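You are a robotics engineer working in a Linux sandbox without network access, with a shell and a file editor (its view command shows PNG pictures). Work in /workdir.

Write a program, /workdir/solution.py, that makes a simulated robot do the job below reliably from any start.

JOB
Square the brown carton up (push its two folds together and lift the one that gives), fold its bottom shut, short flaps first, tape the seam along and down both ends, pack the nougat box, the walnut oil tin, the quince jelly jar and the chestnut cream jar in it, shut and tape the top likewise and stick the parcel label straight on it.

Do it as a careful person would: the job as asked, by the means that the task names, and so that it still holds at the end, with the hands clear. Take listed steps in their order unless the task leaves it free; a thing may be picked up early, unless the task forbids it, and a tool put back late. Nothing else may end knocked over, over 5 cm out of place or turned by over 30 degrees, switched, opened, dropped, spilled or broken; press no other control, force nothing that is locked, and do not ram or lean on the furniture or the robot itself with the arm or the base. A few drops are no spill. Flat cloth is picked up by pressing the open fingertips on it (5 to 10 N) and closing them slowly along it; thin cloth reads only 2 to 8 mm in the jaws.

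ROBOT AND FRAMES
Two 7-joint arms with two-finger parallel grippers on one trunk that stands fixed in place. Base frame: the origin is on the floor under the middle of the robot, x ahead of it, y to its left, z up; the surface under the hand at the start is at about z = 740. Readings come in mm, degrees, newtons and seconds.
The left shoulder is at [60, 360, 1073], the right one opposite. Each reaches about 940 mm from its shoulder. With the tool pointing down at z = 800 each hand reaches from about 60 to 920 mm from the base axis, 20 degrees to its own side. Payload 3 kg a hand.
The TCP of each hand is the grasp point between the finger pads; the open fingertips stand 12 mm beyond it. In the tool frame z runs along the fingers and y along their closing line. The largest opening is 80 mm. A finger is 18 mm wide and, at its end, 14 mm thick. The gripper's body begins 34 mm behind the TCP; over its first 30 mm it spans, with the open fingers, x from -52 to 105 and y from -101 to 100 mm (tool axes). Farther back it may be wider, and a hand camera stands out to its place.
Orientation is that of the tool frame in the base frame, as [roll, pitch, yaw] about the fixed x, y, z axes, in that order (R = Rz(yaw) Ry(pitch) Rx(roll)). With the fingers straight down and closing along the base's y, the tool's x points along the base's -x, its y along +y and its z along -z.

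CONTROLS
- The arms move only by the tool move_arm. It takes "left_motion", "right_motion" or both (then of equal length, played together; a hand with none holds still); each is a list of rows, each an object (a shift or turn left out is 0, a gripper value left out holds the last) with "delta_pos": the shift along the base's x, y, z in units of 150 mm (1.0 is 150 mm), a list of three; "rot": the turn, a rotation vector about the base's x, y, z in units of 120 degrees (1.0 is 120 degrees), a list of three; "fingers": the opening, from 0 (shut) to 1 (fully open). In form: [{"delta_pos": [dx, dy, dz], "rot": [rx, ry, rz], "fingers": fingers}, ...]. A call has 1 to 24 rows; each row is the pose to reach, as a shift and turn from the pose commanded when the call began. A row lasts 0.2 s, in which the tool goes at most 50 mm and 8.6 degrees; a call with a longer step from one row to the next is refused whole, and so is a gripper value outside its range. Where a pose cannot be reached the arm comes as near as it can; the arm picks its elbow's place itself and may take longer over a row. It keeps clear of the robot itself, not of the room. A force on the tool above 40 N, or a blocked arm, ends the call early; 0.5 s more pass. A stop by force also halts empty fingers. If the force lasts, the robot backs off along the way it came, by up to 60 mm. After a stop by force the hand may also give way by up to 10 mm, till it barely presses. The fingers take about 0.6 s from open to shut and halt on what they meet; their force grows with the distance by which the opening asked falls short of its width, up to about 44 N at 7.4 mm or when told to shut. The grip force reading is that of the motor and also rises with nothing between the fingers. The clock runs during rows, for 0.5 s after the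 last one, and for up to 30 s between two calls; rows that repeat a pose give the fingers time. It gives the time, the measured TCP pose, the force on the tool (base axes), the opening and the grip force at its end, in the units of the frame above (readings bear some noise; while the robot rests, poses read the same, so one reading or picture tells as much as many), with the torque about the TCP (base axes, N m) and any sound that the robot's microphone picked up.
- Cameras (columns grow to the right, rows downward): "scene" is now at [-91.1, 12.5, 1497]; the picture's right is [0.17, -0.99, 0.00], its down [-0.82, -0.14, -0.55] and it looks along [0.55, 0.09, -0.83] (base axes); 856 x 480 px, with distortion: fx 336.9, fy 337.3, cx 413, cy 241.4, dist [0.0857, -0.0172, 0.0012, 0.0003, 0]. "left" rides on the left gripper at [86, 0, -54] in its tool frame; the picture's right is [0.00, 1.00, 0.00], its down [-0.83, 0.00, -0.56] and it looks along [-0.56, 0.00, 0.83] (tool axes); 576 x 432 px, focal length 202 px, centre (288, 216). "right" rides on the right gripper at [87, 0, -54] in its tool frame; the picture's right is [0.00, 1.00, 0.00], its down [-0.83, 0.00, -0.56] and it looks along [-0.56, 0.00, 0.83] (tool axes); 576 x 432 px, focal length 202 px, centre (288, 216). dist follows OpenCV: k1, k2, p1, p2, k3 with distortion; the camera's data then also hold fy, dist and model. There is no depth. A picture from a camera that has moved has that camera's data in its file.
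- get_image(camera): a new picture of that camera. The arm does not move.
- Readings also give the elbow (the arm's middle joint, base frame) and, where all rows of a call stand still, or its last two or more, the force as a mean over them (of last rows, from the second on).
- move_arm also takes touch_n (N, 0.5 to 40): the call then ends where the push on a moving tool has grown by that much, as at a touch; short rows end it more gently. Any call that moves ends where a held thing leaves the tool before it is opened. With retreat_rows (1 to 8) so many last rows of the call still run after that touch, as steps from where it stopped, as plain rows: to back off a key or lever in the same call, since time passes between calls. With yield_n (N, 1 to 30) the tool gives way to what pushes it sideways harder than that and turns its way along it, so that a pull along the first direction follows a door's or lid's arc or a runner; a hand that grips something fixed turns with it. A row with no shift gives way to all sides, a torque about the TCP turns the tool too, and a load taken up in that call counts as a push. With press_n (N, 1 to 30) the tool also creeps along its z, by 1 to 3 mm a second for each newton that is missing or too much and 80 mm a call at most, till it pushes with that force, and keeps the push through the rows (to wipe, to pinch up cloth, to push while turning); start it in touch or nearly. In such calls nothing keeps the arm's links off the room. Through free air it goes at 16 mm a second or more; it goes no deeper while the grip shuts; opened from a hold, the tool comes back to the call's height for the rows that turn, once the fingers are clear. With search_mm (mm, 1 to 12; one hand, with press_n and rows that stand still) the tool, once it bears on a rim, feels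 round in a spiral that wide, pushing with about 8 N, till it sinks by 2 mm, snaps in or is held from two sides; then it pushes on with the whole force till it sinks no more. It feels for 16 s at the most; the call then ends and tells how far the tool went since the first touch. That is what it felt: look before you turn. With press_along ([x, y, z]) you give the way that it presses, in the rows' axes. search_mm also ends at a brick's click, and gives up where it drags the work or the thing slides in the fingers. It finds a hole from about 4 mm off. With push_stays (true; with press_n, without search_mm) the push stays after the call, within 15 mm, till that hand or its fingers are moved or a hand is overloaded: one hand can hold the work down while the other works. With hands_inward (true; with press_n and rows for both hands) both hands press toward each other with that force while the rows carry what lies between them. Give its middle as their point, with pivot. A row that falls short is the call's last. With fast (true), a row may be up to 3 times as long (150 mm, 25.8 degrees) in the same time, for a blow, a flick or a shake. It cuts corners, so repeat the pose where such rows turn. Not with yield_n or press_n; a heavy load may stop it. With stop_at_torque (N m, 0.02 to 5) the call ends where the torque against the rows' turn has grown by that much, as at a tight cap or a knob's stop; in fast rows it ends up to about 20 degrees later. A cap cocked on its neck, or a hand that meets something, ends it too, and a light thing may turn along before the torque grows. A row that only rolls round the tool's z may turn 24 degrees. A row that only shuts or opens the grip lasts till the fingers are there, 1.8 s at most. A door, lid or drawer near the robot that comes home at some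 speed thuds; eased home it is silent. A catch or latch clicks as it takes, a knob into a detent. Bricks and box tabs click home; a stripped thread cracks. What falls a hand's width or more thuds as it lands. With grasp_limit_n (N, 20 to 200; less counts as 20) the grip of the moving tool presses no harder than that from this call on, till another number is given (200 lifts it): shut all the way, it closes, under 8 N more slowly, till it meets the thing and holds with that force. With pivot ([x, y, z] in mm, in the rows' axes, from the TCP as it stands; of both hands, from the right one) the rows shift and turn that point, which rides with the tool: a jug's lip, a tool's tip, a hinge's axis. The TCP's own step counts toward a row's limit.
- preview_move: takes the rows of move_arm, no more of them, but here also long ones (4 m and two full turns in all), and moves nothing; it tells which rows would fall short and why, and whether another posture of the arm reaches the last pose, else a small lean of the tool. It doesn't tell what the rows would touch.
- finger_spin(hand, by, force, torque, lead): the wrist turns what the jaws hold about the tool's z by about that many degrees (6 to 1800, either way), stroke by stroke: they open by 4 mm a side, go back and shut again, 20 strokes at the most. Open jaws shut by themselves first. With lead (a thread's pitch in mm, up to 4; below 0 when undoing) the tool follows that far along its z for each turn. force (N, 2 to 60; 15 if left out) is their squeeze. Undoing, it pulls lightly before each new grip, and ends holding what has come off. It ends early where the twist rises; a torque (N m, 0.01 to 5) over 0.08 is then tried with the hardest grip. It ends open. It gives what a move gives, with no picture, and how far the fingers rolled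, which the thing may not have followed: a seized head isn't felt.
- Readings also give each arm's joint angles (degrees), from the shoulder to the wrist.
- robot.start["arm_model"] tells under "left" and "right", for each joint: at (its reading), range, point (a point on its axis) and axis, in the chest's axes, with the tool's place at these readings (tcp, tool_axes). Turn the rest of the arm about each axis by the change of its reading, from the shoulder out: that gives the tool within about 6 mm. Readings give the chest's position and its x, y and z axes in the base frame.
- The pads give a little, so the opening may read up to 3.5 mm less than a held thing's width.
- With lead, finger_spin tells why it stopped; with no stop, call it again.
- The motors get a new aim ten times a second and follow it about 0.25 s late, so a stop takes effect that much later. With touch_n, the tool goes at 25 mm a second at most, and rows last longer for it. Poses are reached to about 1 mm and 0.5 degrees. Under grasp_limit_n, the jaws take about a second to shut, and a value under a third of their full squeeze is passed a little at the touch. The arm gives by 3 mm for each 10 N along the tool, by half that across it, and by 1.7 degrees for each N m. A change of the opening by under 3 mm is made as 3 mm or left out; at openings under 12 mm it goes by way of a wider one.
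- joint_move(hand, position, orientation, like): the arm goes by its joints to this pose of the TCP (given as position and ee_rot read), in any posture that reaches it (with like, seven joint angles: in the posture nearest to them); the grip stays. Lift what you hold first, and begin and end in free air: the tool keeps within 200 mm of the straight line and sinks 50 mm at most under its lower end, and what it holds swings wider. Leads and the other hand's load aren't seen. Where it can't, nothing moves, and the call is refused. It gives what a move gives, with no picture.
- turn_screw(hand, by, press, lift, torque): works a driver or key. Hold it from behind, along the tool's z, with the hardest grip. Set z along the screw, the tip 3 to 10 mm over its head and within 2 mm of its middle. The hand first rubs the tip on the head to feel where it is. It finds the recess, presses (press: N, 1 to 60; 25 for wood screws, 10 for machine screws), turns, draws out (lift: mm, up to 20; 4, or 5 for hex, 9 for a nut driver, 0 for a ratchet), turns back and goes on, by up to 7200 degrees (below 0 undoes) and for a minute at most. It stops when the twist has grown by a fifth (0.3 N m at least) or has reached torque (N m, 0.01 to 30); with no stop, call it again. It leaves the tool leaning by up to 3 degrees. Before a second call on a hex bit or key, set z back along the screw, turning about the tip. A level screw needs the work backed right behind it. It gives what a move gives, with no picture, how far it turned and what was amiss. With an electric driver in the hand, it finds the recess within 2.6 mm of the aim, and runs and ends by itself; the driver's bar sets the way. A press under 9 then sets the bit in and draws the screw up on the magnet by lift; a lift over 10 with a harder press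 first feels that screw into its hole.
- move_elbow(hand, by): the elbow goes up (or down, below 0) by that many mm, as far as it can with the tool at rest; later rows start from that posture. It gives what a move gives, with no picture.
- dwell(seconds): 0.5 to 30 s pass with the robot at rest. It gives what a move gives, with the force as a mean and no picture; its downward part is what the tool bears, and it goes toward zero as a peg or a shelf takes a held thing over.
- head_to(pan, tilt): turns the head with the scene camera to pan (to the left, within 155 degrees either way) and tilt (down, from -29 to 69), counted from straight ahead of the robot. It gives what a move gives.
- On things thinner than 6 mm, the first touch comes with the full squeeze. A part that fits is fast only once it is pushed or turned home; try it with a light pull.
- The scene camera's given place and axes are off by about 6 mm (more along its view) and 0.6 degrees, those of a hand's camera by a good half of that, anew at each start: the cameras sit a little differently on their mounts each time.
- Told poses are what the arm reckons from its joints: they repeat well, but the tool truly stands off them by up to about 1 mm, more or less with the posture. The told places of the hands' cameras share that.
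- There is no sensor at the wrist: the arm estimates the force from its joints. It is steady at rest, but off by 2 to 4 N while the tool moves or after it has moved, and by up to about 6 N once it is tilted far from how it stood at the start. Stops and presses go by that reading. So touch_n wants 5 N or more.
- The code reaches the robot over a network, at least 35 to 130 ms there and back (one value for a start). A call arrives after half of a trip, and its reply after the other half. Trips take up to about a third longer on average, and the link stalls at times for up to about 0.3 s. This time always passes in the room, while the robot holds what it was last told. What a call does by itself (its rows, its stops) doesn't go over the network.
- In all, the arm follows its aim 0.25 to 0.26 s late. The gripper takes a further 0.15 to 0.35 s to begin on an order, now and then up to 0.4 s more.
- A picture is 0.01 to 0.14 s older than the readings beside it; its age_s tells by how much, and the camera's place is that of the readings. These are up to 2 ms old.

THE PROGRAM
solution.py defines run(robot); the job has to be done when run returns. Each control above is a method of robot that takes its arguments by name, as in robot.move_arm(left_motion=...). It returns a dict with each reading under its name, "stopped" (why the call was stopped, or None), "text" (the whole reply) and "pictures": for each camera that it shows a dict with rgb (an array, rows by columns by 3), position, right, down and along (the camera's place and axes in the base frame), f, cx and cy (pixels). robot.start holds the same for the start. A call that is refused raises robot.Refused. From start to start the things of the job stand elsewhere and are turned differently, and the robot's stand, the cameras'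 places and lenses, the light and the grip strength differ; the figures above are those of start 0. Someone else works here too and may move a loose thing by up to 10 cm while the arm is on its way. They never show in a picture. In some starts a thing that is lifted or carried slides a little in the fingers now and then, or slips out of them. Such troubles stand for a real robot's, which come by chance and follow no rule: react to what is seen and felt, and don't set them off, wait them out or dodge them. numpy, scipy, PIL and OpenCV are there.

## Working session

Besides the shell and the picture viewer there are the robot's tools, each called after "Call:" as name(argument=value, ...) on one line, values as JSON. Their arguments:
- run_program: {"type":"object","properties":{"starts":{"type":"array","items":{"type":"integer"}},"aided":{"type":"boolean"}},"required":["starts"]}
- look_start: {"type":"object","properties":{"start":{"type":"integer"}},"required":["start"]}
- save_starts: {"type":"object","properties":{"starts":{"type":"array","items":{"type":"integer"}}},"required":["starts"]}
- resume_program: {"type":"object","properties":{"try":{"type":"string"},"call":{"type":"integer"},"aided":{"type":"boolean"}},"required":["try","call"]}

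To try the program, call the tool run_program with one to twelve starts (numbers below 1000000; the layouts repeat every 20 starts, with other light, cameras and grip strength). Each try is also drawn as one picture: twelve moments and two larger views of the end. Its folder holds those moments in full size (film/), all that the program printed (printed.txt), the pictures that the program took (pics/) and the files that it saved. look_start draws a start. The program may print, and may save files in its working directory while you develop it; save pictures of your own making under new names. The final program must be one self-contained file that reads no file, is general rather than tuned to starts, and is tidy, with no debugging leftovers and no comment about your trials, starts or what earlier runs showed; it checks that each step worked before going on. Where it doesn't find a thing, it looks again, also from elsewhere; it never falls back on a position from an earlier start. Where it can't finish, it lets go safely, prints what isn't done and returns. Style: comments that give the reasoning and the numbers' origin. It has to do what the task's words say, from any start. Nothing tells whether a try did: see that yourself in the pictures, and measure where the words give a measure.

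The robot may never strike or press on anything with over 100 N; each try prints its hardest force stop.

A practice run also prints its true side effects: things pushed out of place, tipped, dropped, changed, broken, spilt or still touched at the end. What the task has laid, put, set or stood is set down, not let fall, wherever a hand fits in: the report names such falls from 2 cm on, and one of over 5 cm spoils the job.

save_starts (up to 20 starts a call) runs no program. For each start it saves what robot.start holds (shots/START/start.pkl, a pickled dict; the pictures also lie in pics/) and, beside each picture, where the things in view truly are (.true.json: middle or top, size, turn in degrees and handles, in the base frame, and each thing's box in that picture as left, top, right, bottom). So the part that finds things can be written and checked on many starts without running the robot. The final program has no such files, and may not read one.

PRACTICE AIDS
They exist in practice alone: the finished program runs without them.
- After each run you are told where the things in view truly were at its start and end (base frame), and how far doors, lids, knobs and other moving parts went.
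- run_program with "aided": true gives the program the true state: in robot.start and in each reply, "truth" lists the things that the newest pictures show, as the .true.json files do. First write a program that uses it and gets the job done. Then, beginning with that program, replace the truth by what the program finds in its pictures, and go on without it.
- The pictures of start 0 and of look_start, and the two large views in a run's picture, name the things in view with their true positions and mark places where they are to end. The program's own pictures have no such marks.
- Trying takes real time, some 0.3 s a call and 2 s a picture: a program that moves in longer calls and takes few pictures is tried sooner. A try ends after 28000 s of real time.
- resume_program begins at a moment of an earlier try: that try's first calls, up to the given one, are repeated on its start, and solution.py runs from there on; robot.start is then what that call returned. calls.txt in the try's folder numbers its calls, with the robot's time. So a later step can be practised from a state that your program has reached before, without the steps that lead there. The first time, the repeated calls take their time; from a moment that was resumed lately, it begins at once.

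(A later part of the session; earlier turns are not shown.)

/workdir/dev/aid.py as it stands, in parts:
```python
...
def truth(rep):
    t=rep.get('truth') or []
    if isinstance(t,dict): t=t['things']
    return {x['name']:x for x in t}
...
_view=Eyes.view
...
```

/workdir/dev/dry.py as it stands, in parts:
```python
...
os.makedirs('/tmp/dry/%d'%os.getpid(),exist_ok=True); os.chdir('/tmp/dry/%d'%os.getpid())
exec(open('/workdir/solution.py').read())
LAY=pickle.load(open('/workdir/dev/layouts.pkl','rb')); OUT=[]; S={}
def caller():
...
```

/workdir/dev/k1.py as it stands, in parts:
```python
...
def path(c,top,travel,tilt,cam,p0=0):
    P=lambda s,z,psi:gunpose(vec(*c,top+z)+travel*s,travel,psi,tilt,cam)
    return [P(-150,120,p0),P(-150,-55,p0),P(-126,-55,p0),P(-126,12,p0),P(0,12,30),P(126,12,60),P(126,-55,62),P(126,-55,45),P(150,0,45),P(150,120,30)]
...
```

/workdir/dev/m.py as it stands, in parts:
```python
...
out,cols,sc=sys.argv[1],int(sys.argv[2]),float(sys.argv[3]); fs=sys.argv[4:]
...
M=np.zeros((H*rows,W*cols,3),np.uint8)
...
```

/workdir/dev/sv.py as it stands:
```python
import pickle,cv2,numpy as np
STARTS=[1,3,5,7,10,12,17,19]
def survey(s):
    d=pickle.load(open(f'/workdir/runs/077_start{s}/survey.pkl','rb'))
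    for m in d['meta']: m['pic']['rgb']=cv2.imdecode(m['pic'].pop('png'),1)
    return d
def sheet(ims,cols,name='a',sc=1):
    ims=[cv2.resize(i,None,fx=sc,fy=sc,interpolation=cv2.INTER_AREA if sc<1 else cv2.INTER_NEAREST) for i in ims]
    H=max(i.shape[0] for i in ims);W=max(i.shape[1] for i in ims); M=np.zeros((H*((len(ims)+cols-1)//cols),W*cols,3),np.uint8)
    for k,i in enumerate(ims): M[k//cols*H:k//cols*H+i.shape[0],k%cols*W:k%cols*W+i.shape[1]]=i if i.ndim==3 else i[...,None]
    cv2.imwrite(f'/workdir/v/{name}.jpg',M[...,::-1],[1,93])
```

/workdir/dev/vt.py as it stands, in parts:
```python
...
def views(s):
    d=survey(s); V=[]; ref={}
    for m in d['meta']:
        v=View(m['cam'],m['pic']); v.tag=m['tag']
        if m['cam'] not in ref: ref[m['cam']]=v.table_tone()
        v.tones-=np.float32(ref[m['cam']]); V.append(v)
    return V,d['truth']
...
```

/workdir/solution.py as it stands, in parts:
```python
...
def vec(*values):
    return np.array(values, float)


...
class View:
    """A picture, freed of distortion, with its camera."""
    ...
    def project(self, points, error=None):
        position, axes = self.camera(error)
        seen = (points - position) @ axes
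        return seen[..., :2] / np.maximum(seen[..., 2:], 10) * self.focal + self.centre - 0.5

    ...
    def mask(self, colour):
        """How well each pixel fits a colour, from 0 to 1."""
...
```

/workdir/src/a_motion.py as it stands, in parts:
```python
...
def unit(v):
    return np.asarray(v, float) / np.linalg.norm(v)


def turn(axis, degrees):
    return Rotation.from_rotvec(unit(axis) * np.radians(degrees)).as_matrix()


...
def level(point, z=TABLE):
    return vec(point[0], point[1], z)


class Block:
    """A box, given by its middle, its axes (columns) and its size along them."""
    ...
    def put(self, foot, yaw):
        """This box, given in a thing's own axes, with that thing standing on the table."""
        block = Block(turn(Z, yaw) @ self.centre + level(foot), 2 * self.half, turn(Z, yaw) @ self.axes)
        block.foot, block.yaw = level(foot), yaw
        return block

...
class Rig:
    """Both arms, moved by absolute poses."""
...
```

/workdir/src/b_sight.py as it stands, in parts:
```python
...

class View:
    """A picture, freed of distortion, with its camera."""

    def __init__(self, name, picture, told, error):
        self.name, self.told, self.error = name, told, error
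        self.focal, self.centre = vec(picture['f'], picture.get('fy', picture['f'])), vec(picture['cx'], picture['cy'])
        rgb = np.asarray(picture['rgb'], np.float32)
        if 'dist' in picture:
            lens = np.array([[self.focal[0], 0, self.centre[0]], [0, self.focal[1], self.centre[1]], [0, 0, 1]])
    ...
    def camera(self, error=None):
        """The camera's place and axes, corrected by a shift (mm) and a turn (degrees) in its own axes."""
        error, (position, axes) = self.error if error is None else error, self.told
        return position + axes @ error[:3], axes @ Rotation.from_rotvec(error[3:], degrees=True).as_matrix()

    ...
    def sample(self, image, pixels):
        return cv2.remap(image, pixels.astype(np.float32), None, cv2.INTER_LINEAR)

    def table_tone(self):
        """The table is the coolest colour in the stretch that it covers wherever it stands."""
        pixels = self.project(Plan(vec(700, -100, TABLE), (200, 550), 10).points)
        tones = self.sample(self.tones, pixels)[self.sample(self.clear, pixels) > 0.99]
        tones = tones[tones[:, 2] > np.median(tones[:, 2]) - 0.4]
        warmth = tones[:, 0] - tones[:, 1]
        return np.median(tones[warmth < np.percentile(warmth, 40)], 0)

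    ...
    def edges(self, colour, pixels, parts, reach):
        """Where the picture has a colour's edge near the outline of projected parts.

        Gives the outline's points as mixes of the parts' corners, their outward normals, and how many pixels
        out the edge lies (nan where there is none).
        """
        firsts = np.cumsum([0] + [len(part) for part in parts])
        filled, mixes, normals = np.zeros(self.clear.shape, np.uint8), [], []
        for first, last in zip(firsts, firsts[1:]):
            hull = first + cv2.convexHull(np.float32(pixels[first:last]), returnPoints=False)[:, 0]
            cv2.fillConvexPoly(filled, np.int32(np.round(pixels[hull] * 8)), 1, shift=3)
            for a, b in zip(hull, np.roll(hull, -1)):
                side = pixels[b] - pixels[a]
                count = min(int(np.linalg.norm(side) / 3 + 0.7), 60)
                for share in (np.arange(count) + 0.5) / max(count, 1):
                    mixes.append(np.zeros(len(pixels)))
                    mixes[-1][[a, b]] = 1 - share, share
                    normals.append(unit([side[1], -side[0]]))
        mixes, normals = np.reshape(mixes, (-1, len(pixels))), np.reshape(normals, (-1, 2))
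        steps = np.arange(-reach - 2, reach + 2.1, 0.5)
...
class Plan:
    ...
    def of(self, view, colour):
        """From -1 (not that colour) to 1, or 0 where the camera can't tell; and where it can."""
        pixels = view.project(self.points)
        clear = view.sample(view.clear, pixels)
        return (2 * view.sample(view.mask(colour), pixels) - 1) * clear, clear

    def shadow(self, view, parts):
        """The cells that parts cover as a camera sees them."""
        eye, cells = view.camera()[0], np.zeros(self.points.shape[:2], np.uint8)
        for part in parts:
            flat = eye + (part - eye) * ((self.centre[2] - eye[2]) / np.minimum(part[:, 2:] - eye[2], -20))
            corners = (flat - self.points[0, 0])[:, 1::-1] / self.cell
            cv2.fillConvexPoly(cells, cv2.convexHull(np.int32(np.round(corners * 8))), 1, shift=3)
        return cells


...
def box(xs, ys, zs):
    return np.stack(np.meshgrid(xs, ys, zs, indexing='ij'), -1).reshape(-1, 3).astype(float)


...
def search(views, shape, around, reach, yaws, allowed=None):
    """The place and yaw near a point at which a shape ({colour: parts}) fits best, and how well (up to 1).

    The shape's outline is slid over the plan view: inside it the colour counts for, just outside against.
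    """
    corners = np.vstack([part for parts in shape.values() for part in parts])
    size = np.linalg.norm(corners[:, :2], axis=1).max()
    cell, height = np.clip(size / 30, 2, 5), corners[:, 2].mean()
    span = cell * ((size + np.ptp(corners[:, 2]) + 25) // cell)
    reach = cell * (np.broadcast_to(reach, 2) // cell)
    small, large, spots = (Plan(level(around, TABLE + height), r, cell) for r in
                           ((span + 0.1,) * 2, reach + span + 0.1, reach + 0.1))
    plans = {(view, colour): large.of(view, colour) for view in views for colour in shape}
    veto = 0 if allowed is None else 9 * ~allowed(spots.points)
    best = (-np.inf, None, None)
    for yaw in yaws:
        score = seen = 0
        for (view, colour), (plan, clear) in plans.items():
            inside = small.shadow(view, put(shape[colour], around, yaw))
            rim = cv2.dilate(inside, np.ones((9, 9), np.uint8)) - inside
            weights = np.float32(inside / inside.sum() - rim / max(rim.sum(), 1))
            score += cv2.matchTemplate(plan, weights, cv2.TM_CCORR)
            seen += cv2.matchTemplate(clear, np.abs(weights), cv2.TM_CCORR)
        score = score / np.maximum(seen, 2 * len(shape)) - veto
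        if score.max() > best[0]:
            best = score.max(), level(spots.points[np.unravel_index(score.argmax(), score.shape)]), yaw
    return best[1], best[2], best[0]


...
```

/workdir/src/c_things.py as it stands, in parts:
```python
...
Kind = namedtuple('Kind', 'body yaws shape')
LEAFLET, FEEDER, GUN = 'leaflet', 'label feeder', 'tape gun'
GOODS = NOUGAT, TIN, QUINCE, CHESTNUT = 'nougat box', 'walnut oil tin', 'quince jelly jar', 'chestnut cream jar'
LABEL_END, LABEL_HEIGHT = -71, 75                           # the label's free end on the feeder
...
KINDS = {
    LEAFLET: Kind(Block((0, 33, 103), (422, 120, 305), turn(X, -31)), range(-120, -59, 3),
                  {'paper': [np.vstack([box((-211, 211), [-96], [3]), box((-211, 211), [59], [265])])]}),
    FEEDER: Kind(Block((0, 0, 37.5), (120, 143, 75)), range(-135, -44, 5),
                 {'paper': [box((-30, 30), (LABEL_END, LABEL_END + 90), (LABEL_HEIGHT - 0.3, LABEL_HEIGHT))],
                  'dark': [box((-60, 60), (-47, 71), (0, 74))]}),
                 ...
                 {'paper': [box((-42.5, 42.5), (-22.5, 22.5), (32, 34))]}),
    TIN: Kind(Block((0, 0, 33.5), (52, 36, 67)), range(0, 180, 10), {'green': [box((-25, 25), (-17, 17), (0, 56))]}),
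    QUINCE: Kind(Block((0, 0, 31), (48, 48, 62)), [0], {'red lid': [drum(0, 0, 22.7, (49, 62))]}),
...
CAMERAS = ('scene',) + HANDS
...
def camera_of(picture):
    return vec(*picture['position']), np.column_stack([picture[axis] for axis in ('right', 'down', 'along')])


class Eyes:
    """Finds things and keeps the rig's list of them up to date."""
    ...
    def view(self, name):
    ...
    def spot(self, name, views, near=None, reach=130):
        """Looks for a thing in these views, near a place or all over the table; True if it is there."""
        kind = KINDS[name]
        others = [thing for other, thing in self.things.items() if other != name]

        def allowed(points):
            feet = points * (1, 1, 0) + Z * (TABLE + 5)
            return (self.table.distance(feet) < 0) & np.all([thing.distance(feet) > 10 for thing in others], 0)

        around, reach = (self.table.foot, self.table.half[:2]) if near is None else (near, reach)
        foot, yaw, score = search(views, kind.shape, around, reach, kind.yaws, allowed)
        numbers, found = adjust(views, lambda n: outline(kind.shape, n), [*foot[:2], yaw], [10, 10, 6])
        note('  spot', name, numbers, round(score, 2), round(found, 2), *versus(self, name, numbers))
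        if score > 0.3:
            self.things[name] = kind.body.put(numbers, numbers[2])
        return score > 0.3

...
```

View /workdir/runs/080_start6/film.png

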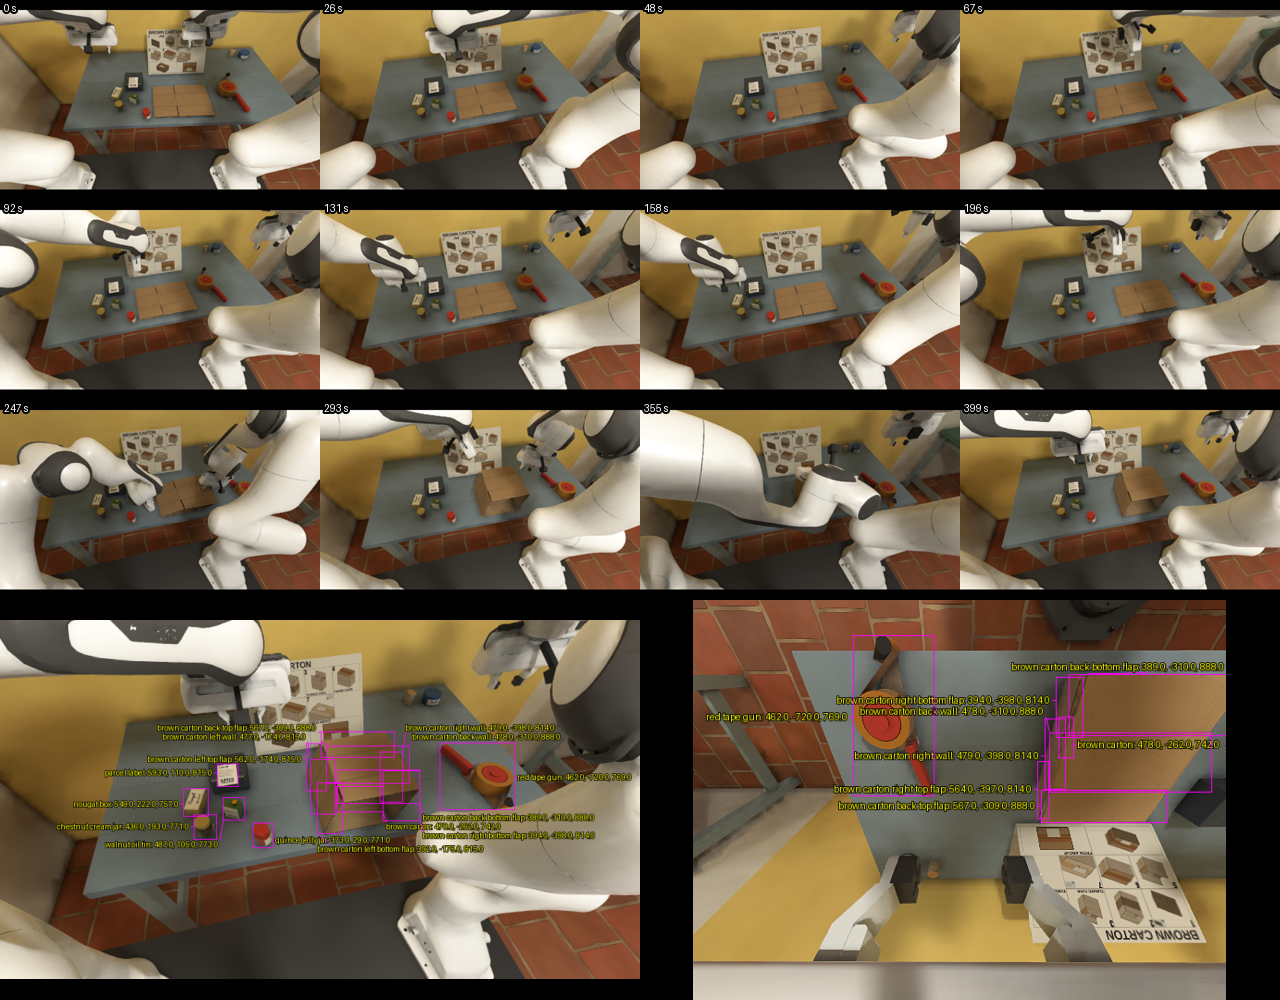

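```bash
cd /workdir && sed -n 160,185p runs/080_start6/calls.txt | cut -c1-260; grep -n '^  plan' runs/080_start6/log.txt | tail -22; ls runs/080_start6/pics | head -50 | tr '\n' ' '
```

```text
160 301.8 s dwell
161 301.9 s get_image
162 303.0 s dwell
163 303.1 s get_image
164 306.7 s joint_move
165 307.8 s move_arm
166 312.2 s joint_move
167 313.6 s move_arm
168 314.4 s move_arm
169 315.6 s move_arm
170 316.6 s move_arm
171 317.6 s move_arm
172 323.1 s move_arm
173 328.1 s move_arm
174 331.9 s joint_move
175 332.9 s dwell
176 333.1 s get_image
177 334.2 s dwell
178 334.3 s get_image
179 335.4 s dwell
180 335.5 s get_image
181 339.1 s joint_move
182 340.1 s move_arm
183 344.5 s joint_move
184 345.7 s move_arm
185 346.5 s move_arm
52:  plan left (12, True, array([ 44.,  14.,   6.,  91.,  -2.,  75., -39.]))
55:  plan right (34, True, array([-39., -21.,   0., 132.,   0.,  69., -38.]))
56:  plan left (34, True, array([ 43.,  -6.,   5., 117.,   1.,  69.,  48.]))
60:  plan right (23, True, array([-29., -15.,   3., 126.,  20.,  80., -32.]))
61:  plan left (10, True, array([ 43.,   5.,   4., 110.,  25.,  47., -57.]))
64:  plan right (34, True, array([-37., -27.,   5., 137.,   2.,  70., -33.]))
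65:  plan left (34, True, array([ 36., -14.,   7., 125.,   2.,  69.,  42.]))
69:  plan left (34, False, array([-31., -31.,   0., 140.,   0.,  71., -31.]))
70:  plan right (34, True, array([-40., -25.,   2., 135.,   1.,  69., -39.]))
72:  plan left (15, False, array([ 86.,   9.,  -5., 113., -72.,  78., -81.]))
74:  plan right (32, True, array([-35., -21.,   4., 132.,   2.,  69., -32.]))
75:  plan left (34, False, array([ 42.,  -9.,   1., 120.,   0.,  69.,  42.]))
79:  plan left (34, False, array([-31., -31.,   0., 140.,   0.,  71., -31.]))
80:  plan right (34, True, array([-37., -25.,  -1., 135.,  -1.,  69., -38.]))
82:  plan left (15, False, array([ 85.,   9.,  -5., 113., -72.,  78., -81.]))
84:  plan right (33, True, array([-34., -21.,   3., 132.,   1.,  69., -32.]))
85:  plan left (34, False, array([ 42.,  -9.,   1., 120.,   0.,  69.,  42.]))
89:  plan left (34, False, array([-31., -31.,   0., 140.,   0.,  71., -31.]))
90:  plan right (34, True, array([-35., -25.,  -3., 135.,  -1.,  69., -37.]))
92:  plan left (15, False, array([ 85.,   9.,  -5., 113., -72.,  78., -81.]))
94:  plan right (34, True, array([-32., -21.,   1., 132.,   0.,  69., -31.]))
95:  plan left (34, False, array([ 42.,  -9.,   1., 120.,   0.,  69.,  42.]))
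000_left.json 000_left.png 000_right.json 000_right.png 000_scene.json 000_scene.png 010_scene.json 010_scene.png 012_left.json 012_left.png 014_right.json 014_right.png 019_scene.json 019_scene.png 021_left.json 021_left.png 023_right.json 023_right.png 028_scene.json 028_scene.png 030_left.json 030_left.png 032_right.json 032_right.png 038_right.json 038_right.png 045_right.json 045_right.png 051_right.json 051_right.png 057_right.json 057_right.png 065_left.json 065_left.png 071_left.json 071_left.png 077_left.json 077_left.png 083_left.json 083_left.png 089_left.json 089_left.png 095_right.json 095_right.png 110_right.json 110_right.png 112_scene.json 112_scene.png 132_scene.json 132_scene.png 
```

```bash
cd /workdir && cat dev/vt.py dev/m.py; cat > dev/V.py <<'EOF'
"""load the views of a run: views(run) -> list of (record, View)"""
import os,sys,glob,pickle
os.makedirs('/tmp/w',exist_ok=True); os.chdir('/tmp/w')
exec(open('/workdir/solution.py').read().split('\nRESUME=b')[0])
from PIL import Image
note=lambda *a:print(*a)
def load(run,lo=0,hi=1e9):
    d=glob.glob('/workdir/runs/%s*'%run)[0]; out=[]; f=open(d+'/views.pkl','rb'); pics=sorted(glob.glob(d+'/pics/*.png'),key=lambda p:int(os.path.basename(p).split('_')[0]))
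    recs=[]
    while True:
        try: recs.append(pickle.load(f))
        except EOFError: break
    for r,p in zip(recs[::-1],pics[::-1]):
        if not lo<=r['n']<=hi: continue
        assert r['name'] in p,(r['n'],p)
        v=View(r['name'],dict(r['pic'],rgb=np.array(Image.open(p).convert('RGB'))),r['told'],r['error'])
        v.clear=np.unpackbits(r['clear'])[:v.clear.size].reshape(v.clear.shape).astype(np.float32); v.tones-=np.float32(r['tone']); v.n=r['n']; v.truth=pickle.loads(r['truth']); v.file=p
        out.append(v)
    return out[::-1]
def crop(v,p,r=40,k=4,colour=None,parts=None):
    c=v.project(np.array([p]))[0]; M=np.float32([[k,0,k*(r-c[0])],[0,k,k*(r-c[1])]])
    im=cv2.warpAffine(v.rgb,M,(2*r*k,2*r*k),flags=cv2.INTER_CUBIC).clip(0,255).astype(np.uint8)
    for part in parts or []:
        q=v.project(part)*k+M[:,2]; cv2.polylines(im,[cv2.convexHull(np.int32(q))],True,(0,255,255),1)
    cv2.putText(im,'%s %s'%(getattr(v,'n',''),v.name),(2,12),0,.4,(255,255,255))
    if colour: im=np.vstack([im,np.repeat((cv2.warpAffine(v.mask(colour)*(.3+.7*v.clear),M,(2*r*k,2*r*k))*255).astype(np.uint8)[...,None],3,2)])
    return im
def sheet(ims,name='a',cols=6):
    ims=list(ims)
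    while len(ims)%cols and len(ims)>cols: ims.append(ims[0]*0)
    Image.fromarray(np.vstack([np.hstack(ims[i:i+cols]) for i in range(0,len(ims),cols)])).save('/workdir/v/%s.png'%name)
EOF
cat > /tmp/t.py <<'EOF'
exec(open('/workdir/dev/V.py').read())
V=load('080',0,92); print([(v.n,v.name) for v in V])
p=vec(487,105,773)
sheet([crop(v,p,25,3,'green') for v in V if v.n in(10,12,21,30,65,71,83,89)],cols=8)
EOF
python3 /tmp/t.py
```

```text
"""offline vision bench"""
import sys,time,warnings; sys.path.insert(0,'/workdir/dev'); warnings.filterwarnings('ignore')
from sv import *
for f in ('a_motion','b_sight'): exec(compile(open(f'/workdir/src/{f}.py').read(),f,'exec'))
np.set_printoptions(precision=1,suppress=True,linewidth=170)
def views(s):
    d=survey(s); V=[]; ref={}
    for m in d['meta']:
        v=View(m['cam'],m['pic']); v.tag=m['tag']
        if m['cam'] not in ref: ref[m['cam']]=v.table_tone()
        v.tones-=np.float32(ref[m['cam']]); V.append(v)
    return V,d['truth']
def overlay(v,shape,k=2,pad=25,mask=None):
    im=np.uint8(np.clip(255*(v.rgb/255)**.8,0,255)) if mask is None else np.uint8(np.dstack([v.mask(mask)*255]*3))
    P=v.project(np.vstack([p for ps in shape.values() for p in ps])); lo=np.clip(P.min(0)-pad,0,[v.rgb.shape[1]-40,v.rgb.shape[0]-40]).astype(int); hi=np.clip(P.max(0)+pad,lo+40,v.rgb.shape[1::-1]).astype(int)
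    im=cv2.resize(im[lo[1]:hi[1],lo[0]:hi[0]],None,fx=k,fy=k,interpolation=cv2.INTER_CUBIC)
    for c,parts in shape.items():
        px=v.project(np.vstack(parts)); M,N,o=v.edges(c,px,parts,3)
        for q,e in zip(M@px,o): cv2.circle(im,tuple(np.int32(np.round(((q-lo+.5)*k-.5)*8))),6,(0,255,0) if abs(e)<1.2 else (255,0,255),-1,cv2.LINE_AA,3)
    return im
#!/usr/bin/env python3
"""montage: m.py out cols scale [r] files"""
import sys,cv2,numpy as np,os
out,cols,sc=sys.argv[1],int(sys.argv[2]),float(sys.argv[3]); fs=sys.argv[4:]
r=False
if fs[0]=='r': r=True; fs=fs[1:]
ims=[]
for f in fs:
    im=cv2.imread(f)
    if r and 'scene' not in f: im=im[::-1,::-1].copy()
    if 'scene' in f and os.environ.get('CROP'):
        a=[int(v) for v in os.environ['CROP'].split(',')]; im=im[a[1]:a[3],a[0]:a[2]]
    g=float(os.environ.get('GAM',0.8))
    im=(255*(im/255.)**g).astype(np.uint8)
    im=cv2.resize(im,None,fx=sc,fy=sc,interpolation=cv2.INTER_CUBIC if sc>1 else cv2.INTER_AREA)
    cv2.putText(im,os.path.basename(f)[:-4],(5,16),0,.5,(0,255,0),1); ims.append(im)
H=max(i.shape[0] for i in ims);W=max(i.shape[1] for i in ims)
rows=(len(ims)+cols-1)//cols
M=np.zeros((H*rows,W*cols,3),np.uint8)
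for k,i in enumerate(ims): M[k//cols*H:k//cols*H+i.shape[0],k%cols*W:k%cols*W+i.shape[1]]=i
cv2.imwrite('/workdir/v/'+out+'.jpg',M,[1,92])
[(8, 'scene'), (10, 'left'), (12, 'right'), (16, 'scene'), (18, 'left'), (20, 'right'), (24, 'scene'), (26, 'left'), (28, 'right'), (33, 'right'), (38, 'right'), (43, 'right'), (48, 'right'), (54, 'left'), (59, 'left'), (64, 'left'), (69, 'left'), (74, 'left'), (79, 'right'), (91, 'right')]
```

View /workdir/v/a.png

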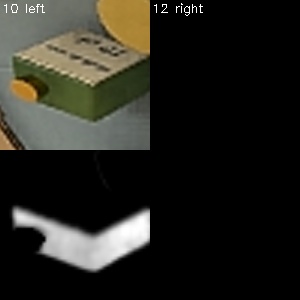

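```bash
cd /workdir && cat dev/sv.py | head -30; cat > /tmp/t.py <<'EOF'
exec(open('/workdir/dev/V.py').read())
V=load('080',0,92)
p=vec(487,105,773); parts=put([box((-26,26),(-18,18),(0,56))],p,-118)
sheet([crop(v,p,36 if v.name!='scene' else 18,3 if v.name!='scene' else 6,None,parts) for v in V if v.n in(8,10,18,26,43,48,54,59,64,69,74,16)],cols=6)
print(V[0].truth['walnut oil tin'])
EOF
python3 /tmp/t.py
```

```text
import pickle,cv2,numpy as np
STARTS=[1,3,5,7,10,12,17,19]
def survey(s):
    d=pickle.load(open(f'/workdir/runs/077_start{s}/survey.pkl','rb'))
    for m in d['meta']: m['pic']['rgb']=cv2.imdecode(m['pic'].pop('png'),1)
    return d
def sheet(ims,cols,name='a',sc=1):
    ims=[cv2.resize(i,None,fx=sc,fy=sc,interpolation=cv2.INTER_AREA if sc<1 else cv2.INTER_NEAREST) for i in ims]
    H=max(i.shape[0] for i in ims);W=max(i.shape[1] for i in ims); M=np.zeros((H*((len(ims)+cols-1)//cols),W*cols,3),np.uint8)
    for k,i in enumerate(ims): M[k//cols*H:k//cols*H+i.shape[0],k%cols*W:k%cols*W+i.shape[1]]=i if i.ndim==3 else i[...,None]
    cv2.imwrite(f'/workdir/v/{name}.jpg',M[...,::-1],[1,93])
{'name': 'walnut oil tin', 'centre': [487.0, 105.0, 773.0], 'size': [52.0, 36.0, 67.0], 'yaw': -118.0, 'tilt': 0, 'foot_top_z': [740.0, 807.0]}
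```

View /workdir/v/a.png

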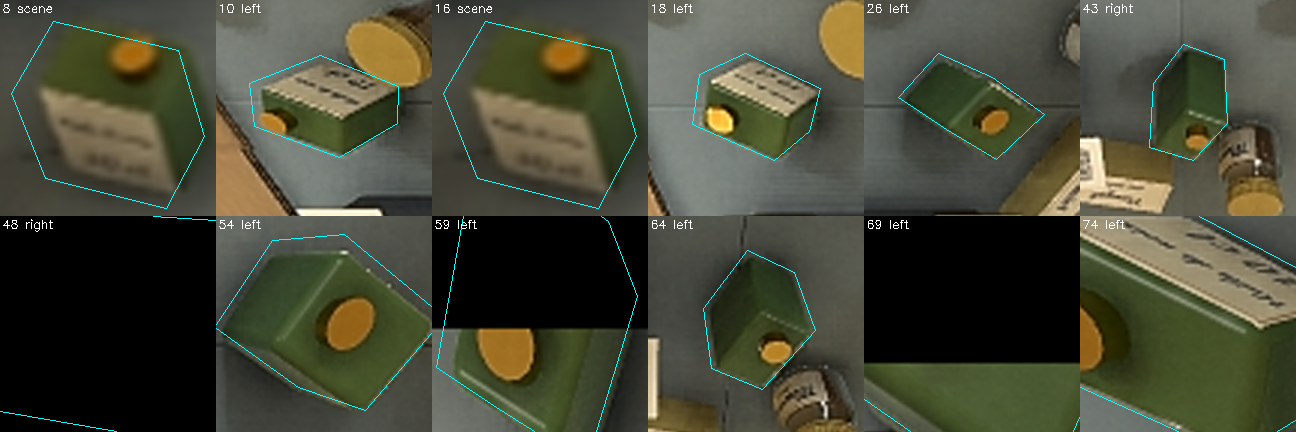

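```bash
cd /workdir && ls shots | wc -l; ls shots/3; cat > /tmp/t.py <<'EOF'
exec(open('/workdir/dev/V.py').read())
import json
np.set_printoptions(precision=2)
def start_views(n):
    s=pickle.load(open(f'/workdir/shots/{n}/start.pkl','rb')); V=[]; T={}
    for name,p in s['pictures'].items():
        v=View(name,p,camera_of(p),np.zeros(6)); v.tones-=np.float32(v.table_tone()); V.append(v)
    for f in glob.glob(f'/workdir/shots/{n}/pics/*.true.json'):
        t=json.load(open(f)); T.update({x['name']:x for x in (t['things'] if isinstance(t,dict) else t)})
    return s,V,T
for n in sorted(map(int,os.listdir('/workdir/shots'))):
    s,V,T=start_views(n); t=T.get('walnut oil tin')
    if not t: continue
    c=level(t['centre']); R=turn(Z,t['yaw']); nrm=-R[:,1]
    for v in V[:]:
        if unit(v.camera()[0]-c)@nrm>0.3:
            px=v.project((box(np.linspace(-14,14,8),[-18],np.linspace(14,42,8))@R.T+c).reshape(8,8,3))
            if v.sample(v.clear,px).min()<1: continue
            x=v.sample(v.tones,px).reshape(-1,3); x=x[x[:,2]>np.median(x[:,2])]
            print(n,v.name,np.median(x,0),end=' | ')
EOF
python3 /tmp/t.py
```

```text
20
pics
start.pkl
0 scene [ 0.08 -0.12 -0.14] | 3 scene [ 0.12 -0.1   0.35] | 4 scene [ 0.06 -0.05  0.31] | 5 right [ 0.06 -0.02  0.65] | 6 scene [ 0.11 -0.13  0.05] | 7 scene [ 0.09 -0.07  0.45] | 13 scene [ 0.09 -0.07  0.59] | 13 right [ 0.09 -0.09  0.59] | 15 scene [ 0.09 -0.09  0.44] | 
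```

```bash
cd /workdir && python3 - <<'EOF'
import re
p='src/b_sight.py'; s=open(p).read()
s=s.replace('''        for first, last in zip(firsts, firsts[1:]):
            hull =''','''        for first, last in zip(firsts, firsts[1:]):
            if turned_away(pixels[first:last]):
                continue
            hull =''')
s=s.replace('''            cv2.fillConvexPoly(cells, cv2.convexHull(np.int32(np.round(corners * 8))), 1, shift=3)
''','''            if not turned_away(corners):
                cv2.fillConvexPoly(cells, cv2.convexHull(np.int32(np.round(corners * 8))), 1, shift=3)
''')
s=s.replace('''class View:''','''def turned_away(pixels):
    """A part with four corners is a single face: it shows only from the side on which they run anticlockwise."""
    return len(pixels) == 4 and cv2.contourArea(np.float32(pixels), oriented=True) > 0


class View:''')
s=s.replace("weights = np.float32(inside / inside.sum() -","weights = np.float32(inside / max(inside.sum(), 1) -")
open(p,'w').write(s)
p='src/c_things.py'; s=open(p).read()
s=s.replace('''    TIN: Kind(Block((0, 0, 33.5), (52, 36, 67)), range(0, 180, 10), {'green': [box((-25, 25), (-17, 17), (0, 56))]}),''',
'''    TIN: Kind(Block((0, 0, 33.5), (52, 36, 67)), range(0, 360, 12),      # its top and three sides: one has a label
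              {'green': list(box((-25, 25), (-17, 17), (0, 56))[[[1, 5, 7, 3], [0, 1, 3, 2], [4, 6, 7, 5], [2, 3, 7, 6]]])}),''')
open(p,'w').write(s)
EOF
dev/rs; cat >> dev/V.py <<'EOF'
import json
def start_views(n):
    s=pickle.load(open(f'/workdir/shots/{n}/start.pkl','rb')); T={}
    class R:
        start=s
        def dwell(r,**k): return s
        def get_image(r,camera): return s
    e=Eyes(Rig(R())); V=[_view(e,c) for c in CAMERAS]
    for f in glob.glob(f'/workdir/shots/{n}/pics/*.true.json'):
        t=json.load(open(f)); T.update({x['name']:x for x in (t['things'] if isinstance(t,dict) else t)})
    return e,V,T
EOF
cat > /tmp/t.py <<'EOF'
exec(open('/workdir/dev/V.py').read())
LAY=pickle.load(open('/workdir/dev/layouts.pkl','rb'))
for n in range(20):
    e,V,T=start_views(n); KNOWN.clear(); KNOWN.update(T); e.table=Block((0,0,0),(720,1400,2000)).put(LAY[n]['table'],0)
    for k in (LEAFLET,FEEDER,GUN,NOUGAT):
        if k in LAY[n]: e.things[k]=KINDS[k].body.put(*LAY[n][k])
    print(n,end=''); e.spot(TIN,V)
V=load('080',0,92); KNOWN.update(V[0].truth); e.things.clear(); e.table=Block((0,0,0),(720,1400,2000)).put(LAY[6]['table'],0)
for i in (0,3,6): e.spot(TIN,V[i:i+3])
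e.spot(TIN,V,vec(487,105),40)
for v in V: print(v.n,end=''); e.spot(TIN,[v],vec(487,105))
EOF
python3 /tmp/t.py | sed 's/spot walnut oil tin//'
```

```text
0   [866. 487. 264.] 0.31 0.0 ERR [356. 233.] -73.0
1   [371.4 -10.8 254.3] 0.62 0.4 ERR [-40.6   4.2] -8.7
2   [399.3 137.7 252.3] 0.48 0.22 ERR [-37.7  18.7] 57.3
3   [ 957. -416.  264.] 0.32 0.0 ERR [ 410. -488.] -9.0
4   [381.4  79.8 260.8] 0.49 0.4 ERR [10.4  0.8] 1.8
5   [ 792. -533.  264.] 0.48 0.0 ERR [ 363. -470.] 83.0
6   [919. 460. 252.] 0.36 0.0 ERR [432. 355.] 10.0
7   [421.6 105.9 268.9] 0.36 0.39 ERR [-5.4  1.9] -11.1
8   [421.8  18.7 201. ] 0.42 0.17 ERR [-5.2  6.7] 43.0
9   [569.4  47.6  63.4] 0.44 0.74 ERR [ 1.4 -1.4] -0.6
10   [448.2 -12.3 190.4] 0.43 0.48 ERR [-1.8 -1.3] 1.4
11   [300.6  67.5 253.2] 0.66 0.38 ERR [-27.4   0.5] -15.8
12   [492.1 353.4  93.6] 0.43 0.51 ERR [ 1.1 -4.6] -3.4
13   [ 767. -417.  276.] 0.39 0.0 ERR [ 114. -466.] -22.0
14   [259.5  85.7 253.8] 0.58 0.29 ERR [-27.5   9.7] -26.2
15   [ 817. -495.  264.] 0.42 0.0 ERR [ 219. -655.] -10.0
16   [268.6 259.5 252.2] 0.57 0.23 ERR [-23.4  -8.5] -35.8
17   [483.1 149.1  83.1] 0.37 0.16 ERR [  1.1 -18.9] -66.9
18   [450.2  29.9  88.7] 0.46 0.32 ERR [11.2 -0.1] 75.7
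19   [707.6  -9.9  34.5] 0.48 0.34 ERR [-2.4  1.1] 79.5
   [487.6 108.  239.9] 0.29 0.47 ERR [0.6 3. ] -2.1
   [ 987. -276.  252.] 0.41 0.0 ERR [ 500. -381.] 10.0
   [ 827. -436.  264.] 0.51 0.0 ERR [ 340. -541.] 22.0
   [488.3 106.7 241.6] 0.54 0.51 ERR [1.3 1.7] -0.4
8   [489.9  99.3 243.1] 0.54 0.88 ERR [ 2.9 -5.7] 1.1
10   [487.2 108.6 239.7] 0.6 0.8 ERR [0.2 3.6] -2.3
12   [551.  69. 336.] 0.16 0.0 ERR [ 64. -36.] -86.0
16   [489.9  99.3 243.2] 0.54 0.85 ERR [ 2.9 -5.7] 1.2
18   [488.7 107.4 242.2] 0.52 0.78 ERR [1.7 2.4] 0.2
20   [488.6 107.9 241.7] 0.6 1.0 ERR [1.6 2.9] -0.3
24   [489.7  99.4 243.1] 0.54 0.85 ERR [ 2.7 -5.6] 1.1
26   [490.3 105.8  61.5] 0.67 1.0 ERR [3.3 0.8] -0.5
28   [563.  -7. 348.] 0.23 0.0 ERR [  76. -112.] -74.0
33   [488.9 109.3 241.8] 0.67 0.91 ERR [1.9 4.3] -0.2
38   [433. -13. 180.] 0.1 0.0 ERR [ -54. -118.] -62.0
43   [485.2 107.4 243.3] 0.65 0.89 ERR [-1.8  2.4] 1.3
48   [357. -25.   0.] 0.0 0.0 ERR [-130. -130.] -62.0
54   [490.4 106.2  62.8] 0.66 0.78 ERR [3.4 1.2] 0.8
59   [488.6 102.  242.8] 0.27 0.88 ERR [ 1.6 -3. ] 0.8
64   [485.8 106.9 244.1] 0.64 0.91 ERR [-1.2  1.9] 2.1
69   [490.6 105.3  61.6] 0.29 0.83 ERR [3.6 0.3] -0.4
74   [488.3 106.8 241.6] 0.57 0.74 ERR [1.3 1.8] -0.4
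79   [357. -25.   0.] 0.0 0.0 ERR [-130. -130.] -62.0
91   [357. -25.   0.] 0.0 0.0 ERR [-130. -130.] -62.0
```

```bash
cd /workdir && python3 - <<'EOF'
p='src/b_sight.py'; s=open(p).read()
s=s.replace('''        """From -1 (not that colour) to 1, or 0 where the camera can't tell; and where it can."""''','''        """Where a camera sees that colour, and where it can tell at all."""''')
s=s.replace("return (2 * view.sample(view.mask(colour), pixels) - 1) * clear, clear","return view.sample(view.mask(colour), pixels) * clear, clear")
s=s.replace("score = score / np.maximum(seen, 2 * len(shape)) - veto","score = score / np.maximum(seen / 2, len(shape)) - veto")
open(p,'w').write(s)
p='src/c_things.py'; s=open(p).read()
s=s.replace('''        around, reach = (self.table.foot, self.table.half[:2]) if near is None else (near, reach)
        foot, yaw, score = search(views, kind.shape, around, reach, kind.yaws, allowed)
''','''        if near is None:                                    # this is rough, as the outline changes across the table
            near = search(views, kind.shape, self.table.foot, self.table.half[:2], kind.yaws, allowed)[0]
        foot, yaw, score = search(views, kind.shape, near, reach, kind.yaws, allowed)
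''')
open(p,'w').write(s)
EOF
dev/rs; cat > /tmp/t.py <<'EOF'
exec(open('/workdir/dev/V.py').read())
LAY=pickle.load(open('/workdir/dev/layouts.pkl','rb'))
out=[]
def note(*a):
    err=np.linalg.norm(a[6]) if len(a)>6 else -1
    out.append('%s %.2f/%.2f e%.0f%s'%(a[1][:3],a[3],a[4],err,'' if err<15 and abs(a[7] if len(a)>7 else 0)<8 else '!!'))
for n in map(int,sys.argv[1:]):
    e,V,T=start_views(n); KNOWN.clear(); KNOWN.update(T); e.table=Block((0,0,0),(720,1400,2000)).put(LAY[n]['table'],0)
    out.clear()
    for k in KINDS: e.spot(k,V)
    print(n,' '.join(out))
EOF
export OMP_NUM_THREADS=1; (python3 /tmp/t.py `seq 0 9` > /tmp/o1 & python3 /tmp/t.py `seq 10 19` > /tmp/o2; wait); cat /tmp/o1 /tmp/o2
```

```text
0 lea 0.00/0.00 e679!! lab 0.58/0.61 e2 tap 0.58/0.97 e1 nou 0.83/1.00 e8 wal 0.43/0.36 e18!! qui 0.69/0.47 e1 che 0.72/0.57 e2
1 lea 0.00/0.00 e674!! lab 0.66/0.73 e6 tap 0.51/0.51 e40!! nou 0.81/1.00 e8 wal 0.64/0.72 e7 qui 0.67/0.65 e6 che 0.82/1.00 e9
2 lea 0.00/0.00 e784!! lab 0.51/0.80 e4 tap 0.64/0.45 e17!! nou 0.58/0.41 e11 wal 0.51/0.35 e15 qui 0.59/0.73 e15!! che 0.83/1.00 e14
3 lea 0.00/0.00 e-1 lab 0.55/0.69 e6 tap 0.57/0.59 e-1 nou 0.67/0.62 e5 wal 0.48/0.44 e5 qui 0.49/0.43 e3 che 0.74/0.43 e11
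4 lea 0.04/0.00 e324!! lab 0.61/0.65 e1 tap 0.61/0.62 e-1 nou 0.69/0.53 e0 wal 0.44/0.40 e10 qui 0.66/0.65 e11 che 0.84/1.00 e8
5 lea 0.00/0.00 e677!! lab 0.48/0.49 e5 tap 0.60/0.44 e-1 nou 0.59/0.71 e7 wal 0.50/0.42 e5 qui 0.63/0.41 e4 che 0.72/0.67 e7
6 lea 0.00/0.00 e689!! lab 0.58/0.84 e3 tap 0.72/0.64 e3 nou 0.59/0.63 e3 wal 0.54/0.70 e3 qui 0.67/0.42 e5 che 0.74/0.70 e4
7 lea 0.00/0.00 e759!! lab 0.58/0.67 e7 tap 0.62/0.97 e-1 nou 0.85/1.00 e5 wal 0.38/0.43 e3!! qui 0.69/0.62 e4 che 0.62/0.81 e4
8 lea 0.00/0.00 e833!! lab 0.60/0.54 e3 tap 0.66/0.58 e-1 nou 0.75/0.76 e5 wal 0.66/0.62 e7 qui 0.64/0.62 e7 che 0.83/1.00 e10
9 lea 0.00/0.00 e-1 lab 0.62/0.88 e2 tap 0.55/0.49 e-1 nou 0.77/0.86 e3 wal 0.67/0.71 e2 qui 0.63/0.58 e6 che 0.76/0.72 e4
10 lea 0.00/0.00 e-1 lab 0.61/0.41 e5 tap 0.70/0.63 e7 nou 0.83/1.00 e7 wal 0.58/0.48 e2 qui 0.49/0.39 e10 che 0.82/1.00 e5
11 lea 0.00/0.00 e312!! lab 0.59/0.76 e4 tap 0.65/0.41 e-1 nou 0.70/0.87 e4 wal 0.72/0.90 e2 qui 0.67/0.62 e1 che 0.88/1.00 e3
12 lea 0.00/0.00 e883!! lab 0.62/0.51 e2 tap 0.66/0.72 e-1 nou 0.72/0.59 e3 wal 0.57/0.49 e5 qui 0.60/0.42 e6 che 0.64/0.73 e5
13 lea 0.00/0.00 e-1 lab 0.59/0.70 e6 tap 0.72/0.83 e-1 nou 0.77/0.59 e5 wal 0.44/0.47 e5 qui 0.50/0.53 e1 che 0.70/0.58 e5
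14 lea 0.00/0.00 e142!! lab 0.45/0.42 e0 tap 0.60/0.55 e-1 nou 0.69/0.51 e8 wal 0.65/0.70 e9 qui 0.58/0.44 e4 che 0.85/1.00 e8
15 lea 0.03/0.00 e-1 lab 0.62/0.68 e5 tap 0.69/0.73 e-1 nou 0.81/0.61 e4 wal 0.54/0.72 e6 qui 0.67/0.55 e8 che 0.84/1.00 e6
16 lea 0.00/0.00 e804!! lab 0.59/0.85 e6 tap 0.53/0.96 e-1 nou 0.80/0.89 e6 wal 0.59/0.67 e6 qui 0.54/0.62 e6 che 0.78/0.59 e7
17 lea 0.00/0.00 e842!! lab 0.42/0.50 e-1 tap 0.53/0.31 e-1 nou 0.52/0.13 e790!! wal 0.37/0.51 e7 qui 0.45/0.48 e825!! che 0.44/0.41 e1012!!
18 lea 0.00/0.00 e-1 lab 0.52/0.69 e5 tap 0.58/0.63 e-1 nou 0.62/0.66 e5 wal 0.54/0.65 e7 qui 0.53/0.55 e9 che 0.62/0.48 e5
19 lea 0.00/0.00 e-1 lab 0.66/0.81 e6 tap 0.61/0.67 e-1 nou 0.78/0.53 e5 wal 0.64/0.70 e5 qui 0.58/0.47 e6 che 0.76/0.67 e2
```

```bash
cd /workdir && python3 - <<'EOF'
p='src/c_things.py'; s=open(p).read()
s=s.replace("np.vstack([box((-211, 211), [-96], [3]), box((-211, 211), [59], [265])])","np.vstack([box((-211, 211), [-96], [3]), box((211, -211), [59], [265])])")
open(p,'w').write(s)
EOF
dev/rs; export OMP_NUM_THREADS=1; (python3 /tmp/t.py `seq 0 9` > /tmp/o1 & python3 /tmp/t.py `seq 10 19` > /tmp/o2; wait); cat /tmp/o1 /tmp/o2 | cut -c1-22,97-200 | grep -E '!!|lea 0.[0-3]'; cp /tmp/t.py dev/bench_spot.py; GAM=0.9 python3 dev/m.py a 2 0.75 shots/17/pics/*scene.png shots/1/pics/*scene.png shots/12/pics/*scene.png shots/19/pics/*scene.png
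```

```text
2 lea 0.54/0.78 e4 lab0.59/0.73 e15!! che 0.83/1.00 e14
3 lea 0.34/0.54 e-1 la9/0.43 e3 che 0.74/0.43 e11
6 lea 0.37/0.59 e3 lab0.42 e5 che 0.74/0.70 e4
10 lea 0.38/0.83 e-1 l9/0.39 e10 che 0.82/1.00 e5
12 lea 0.38/0.28 e15 l60/0.42 e6 che 0.64/0.73 e5
17 lea 0.51/0.45 e26!! qui 0.45/0.48 e825!! che 0.44/0.41 e1012!!
```

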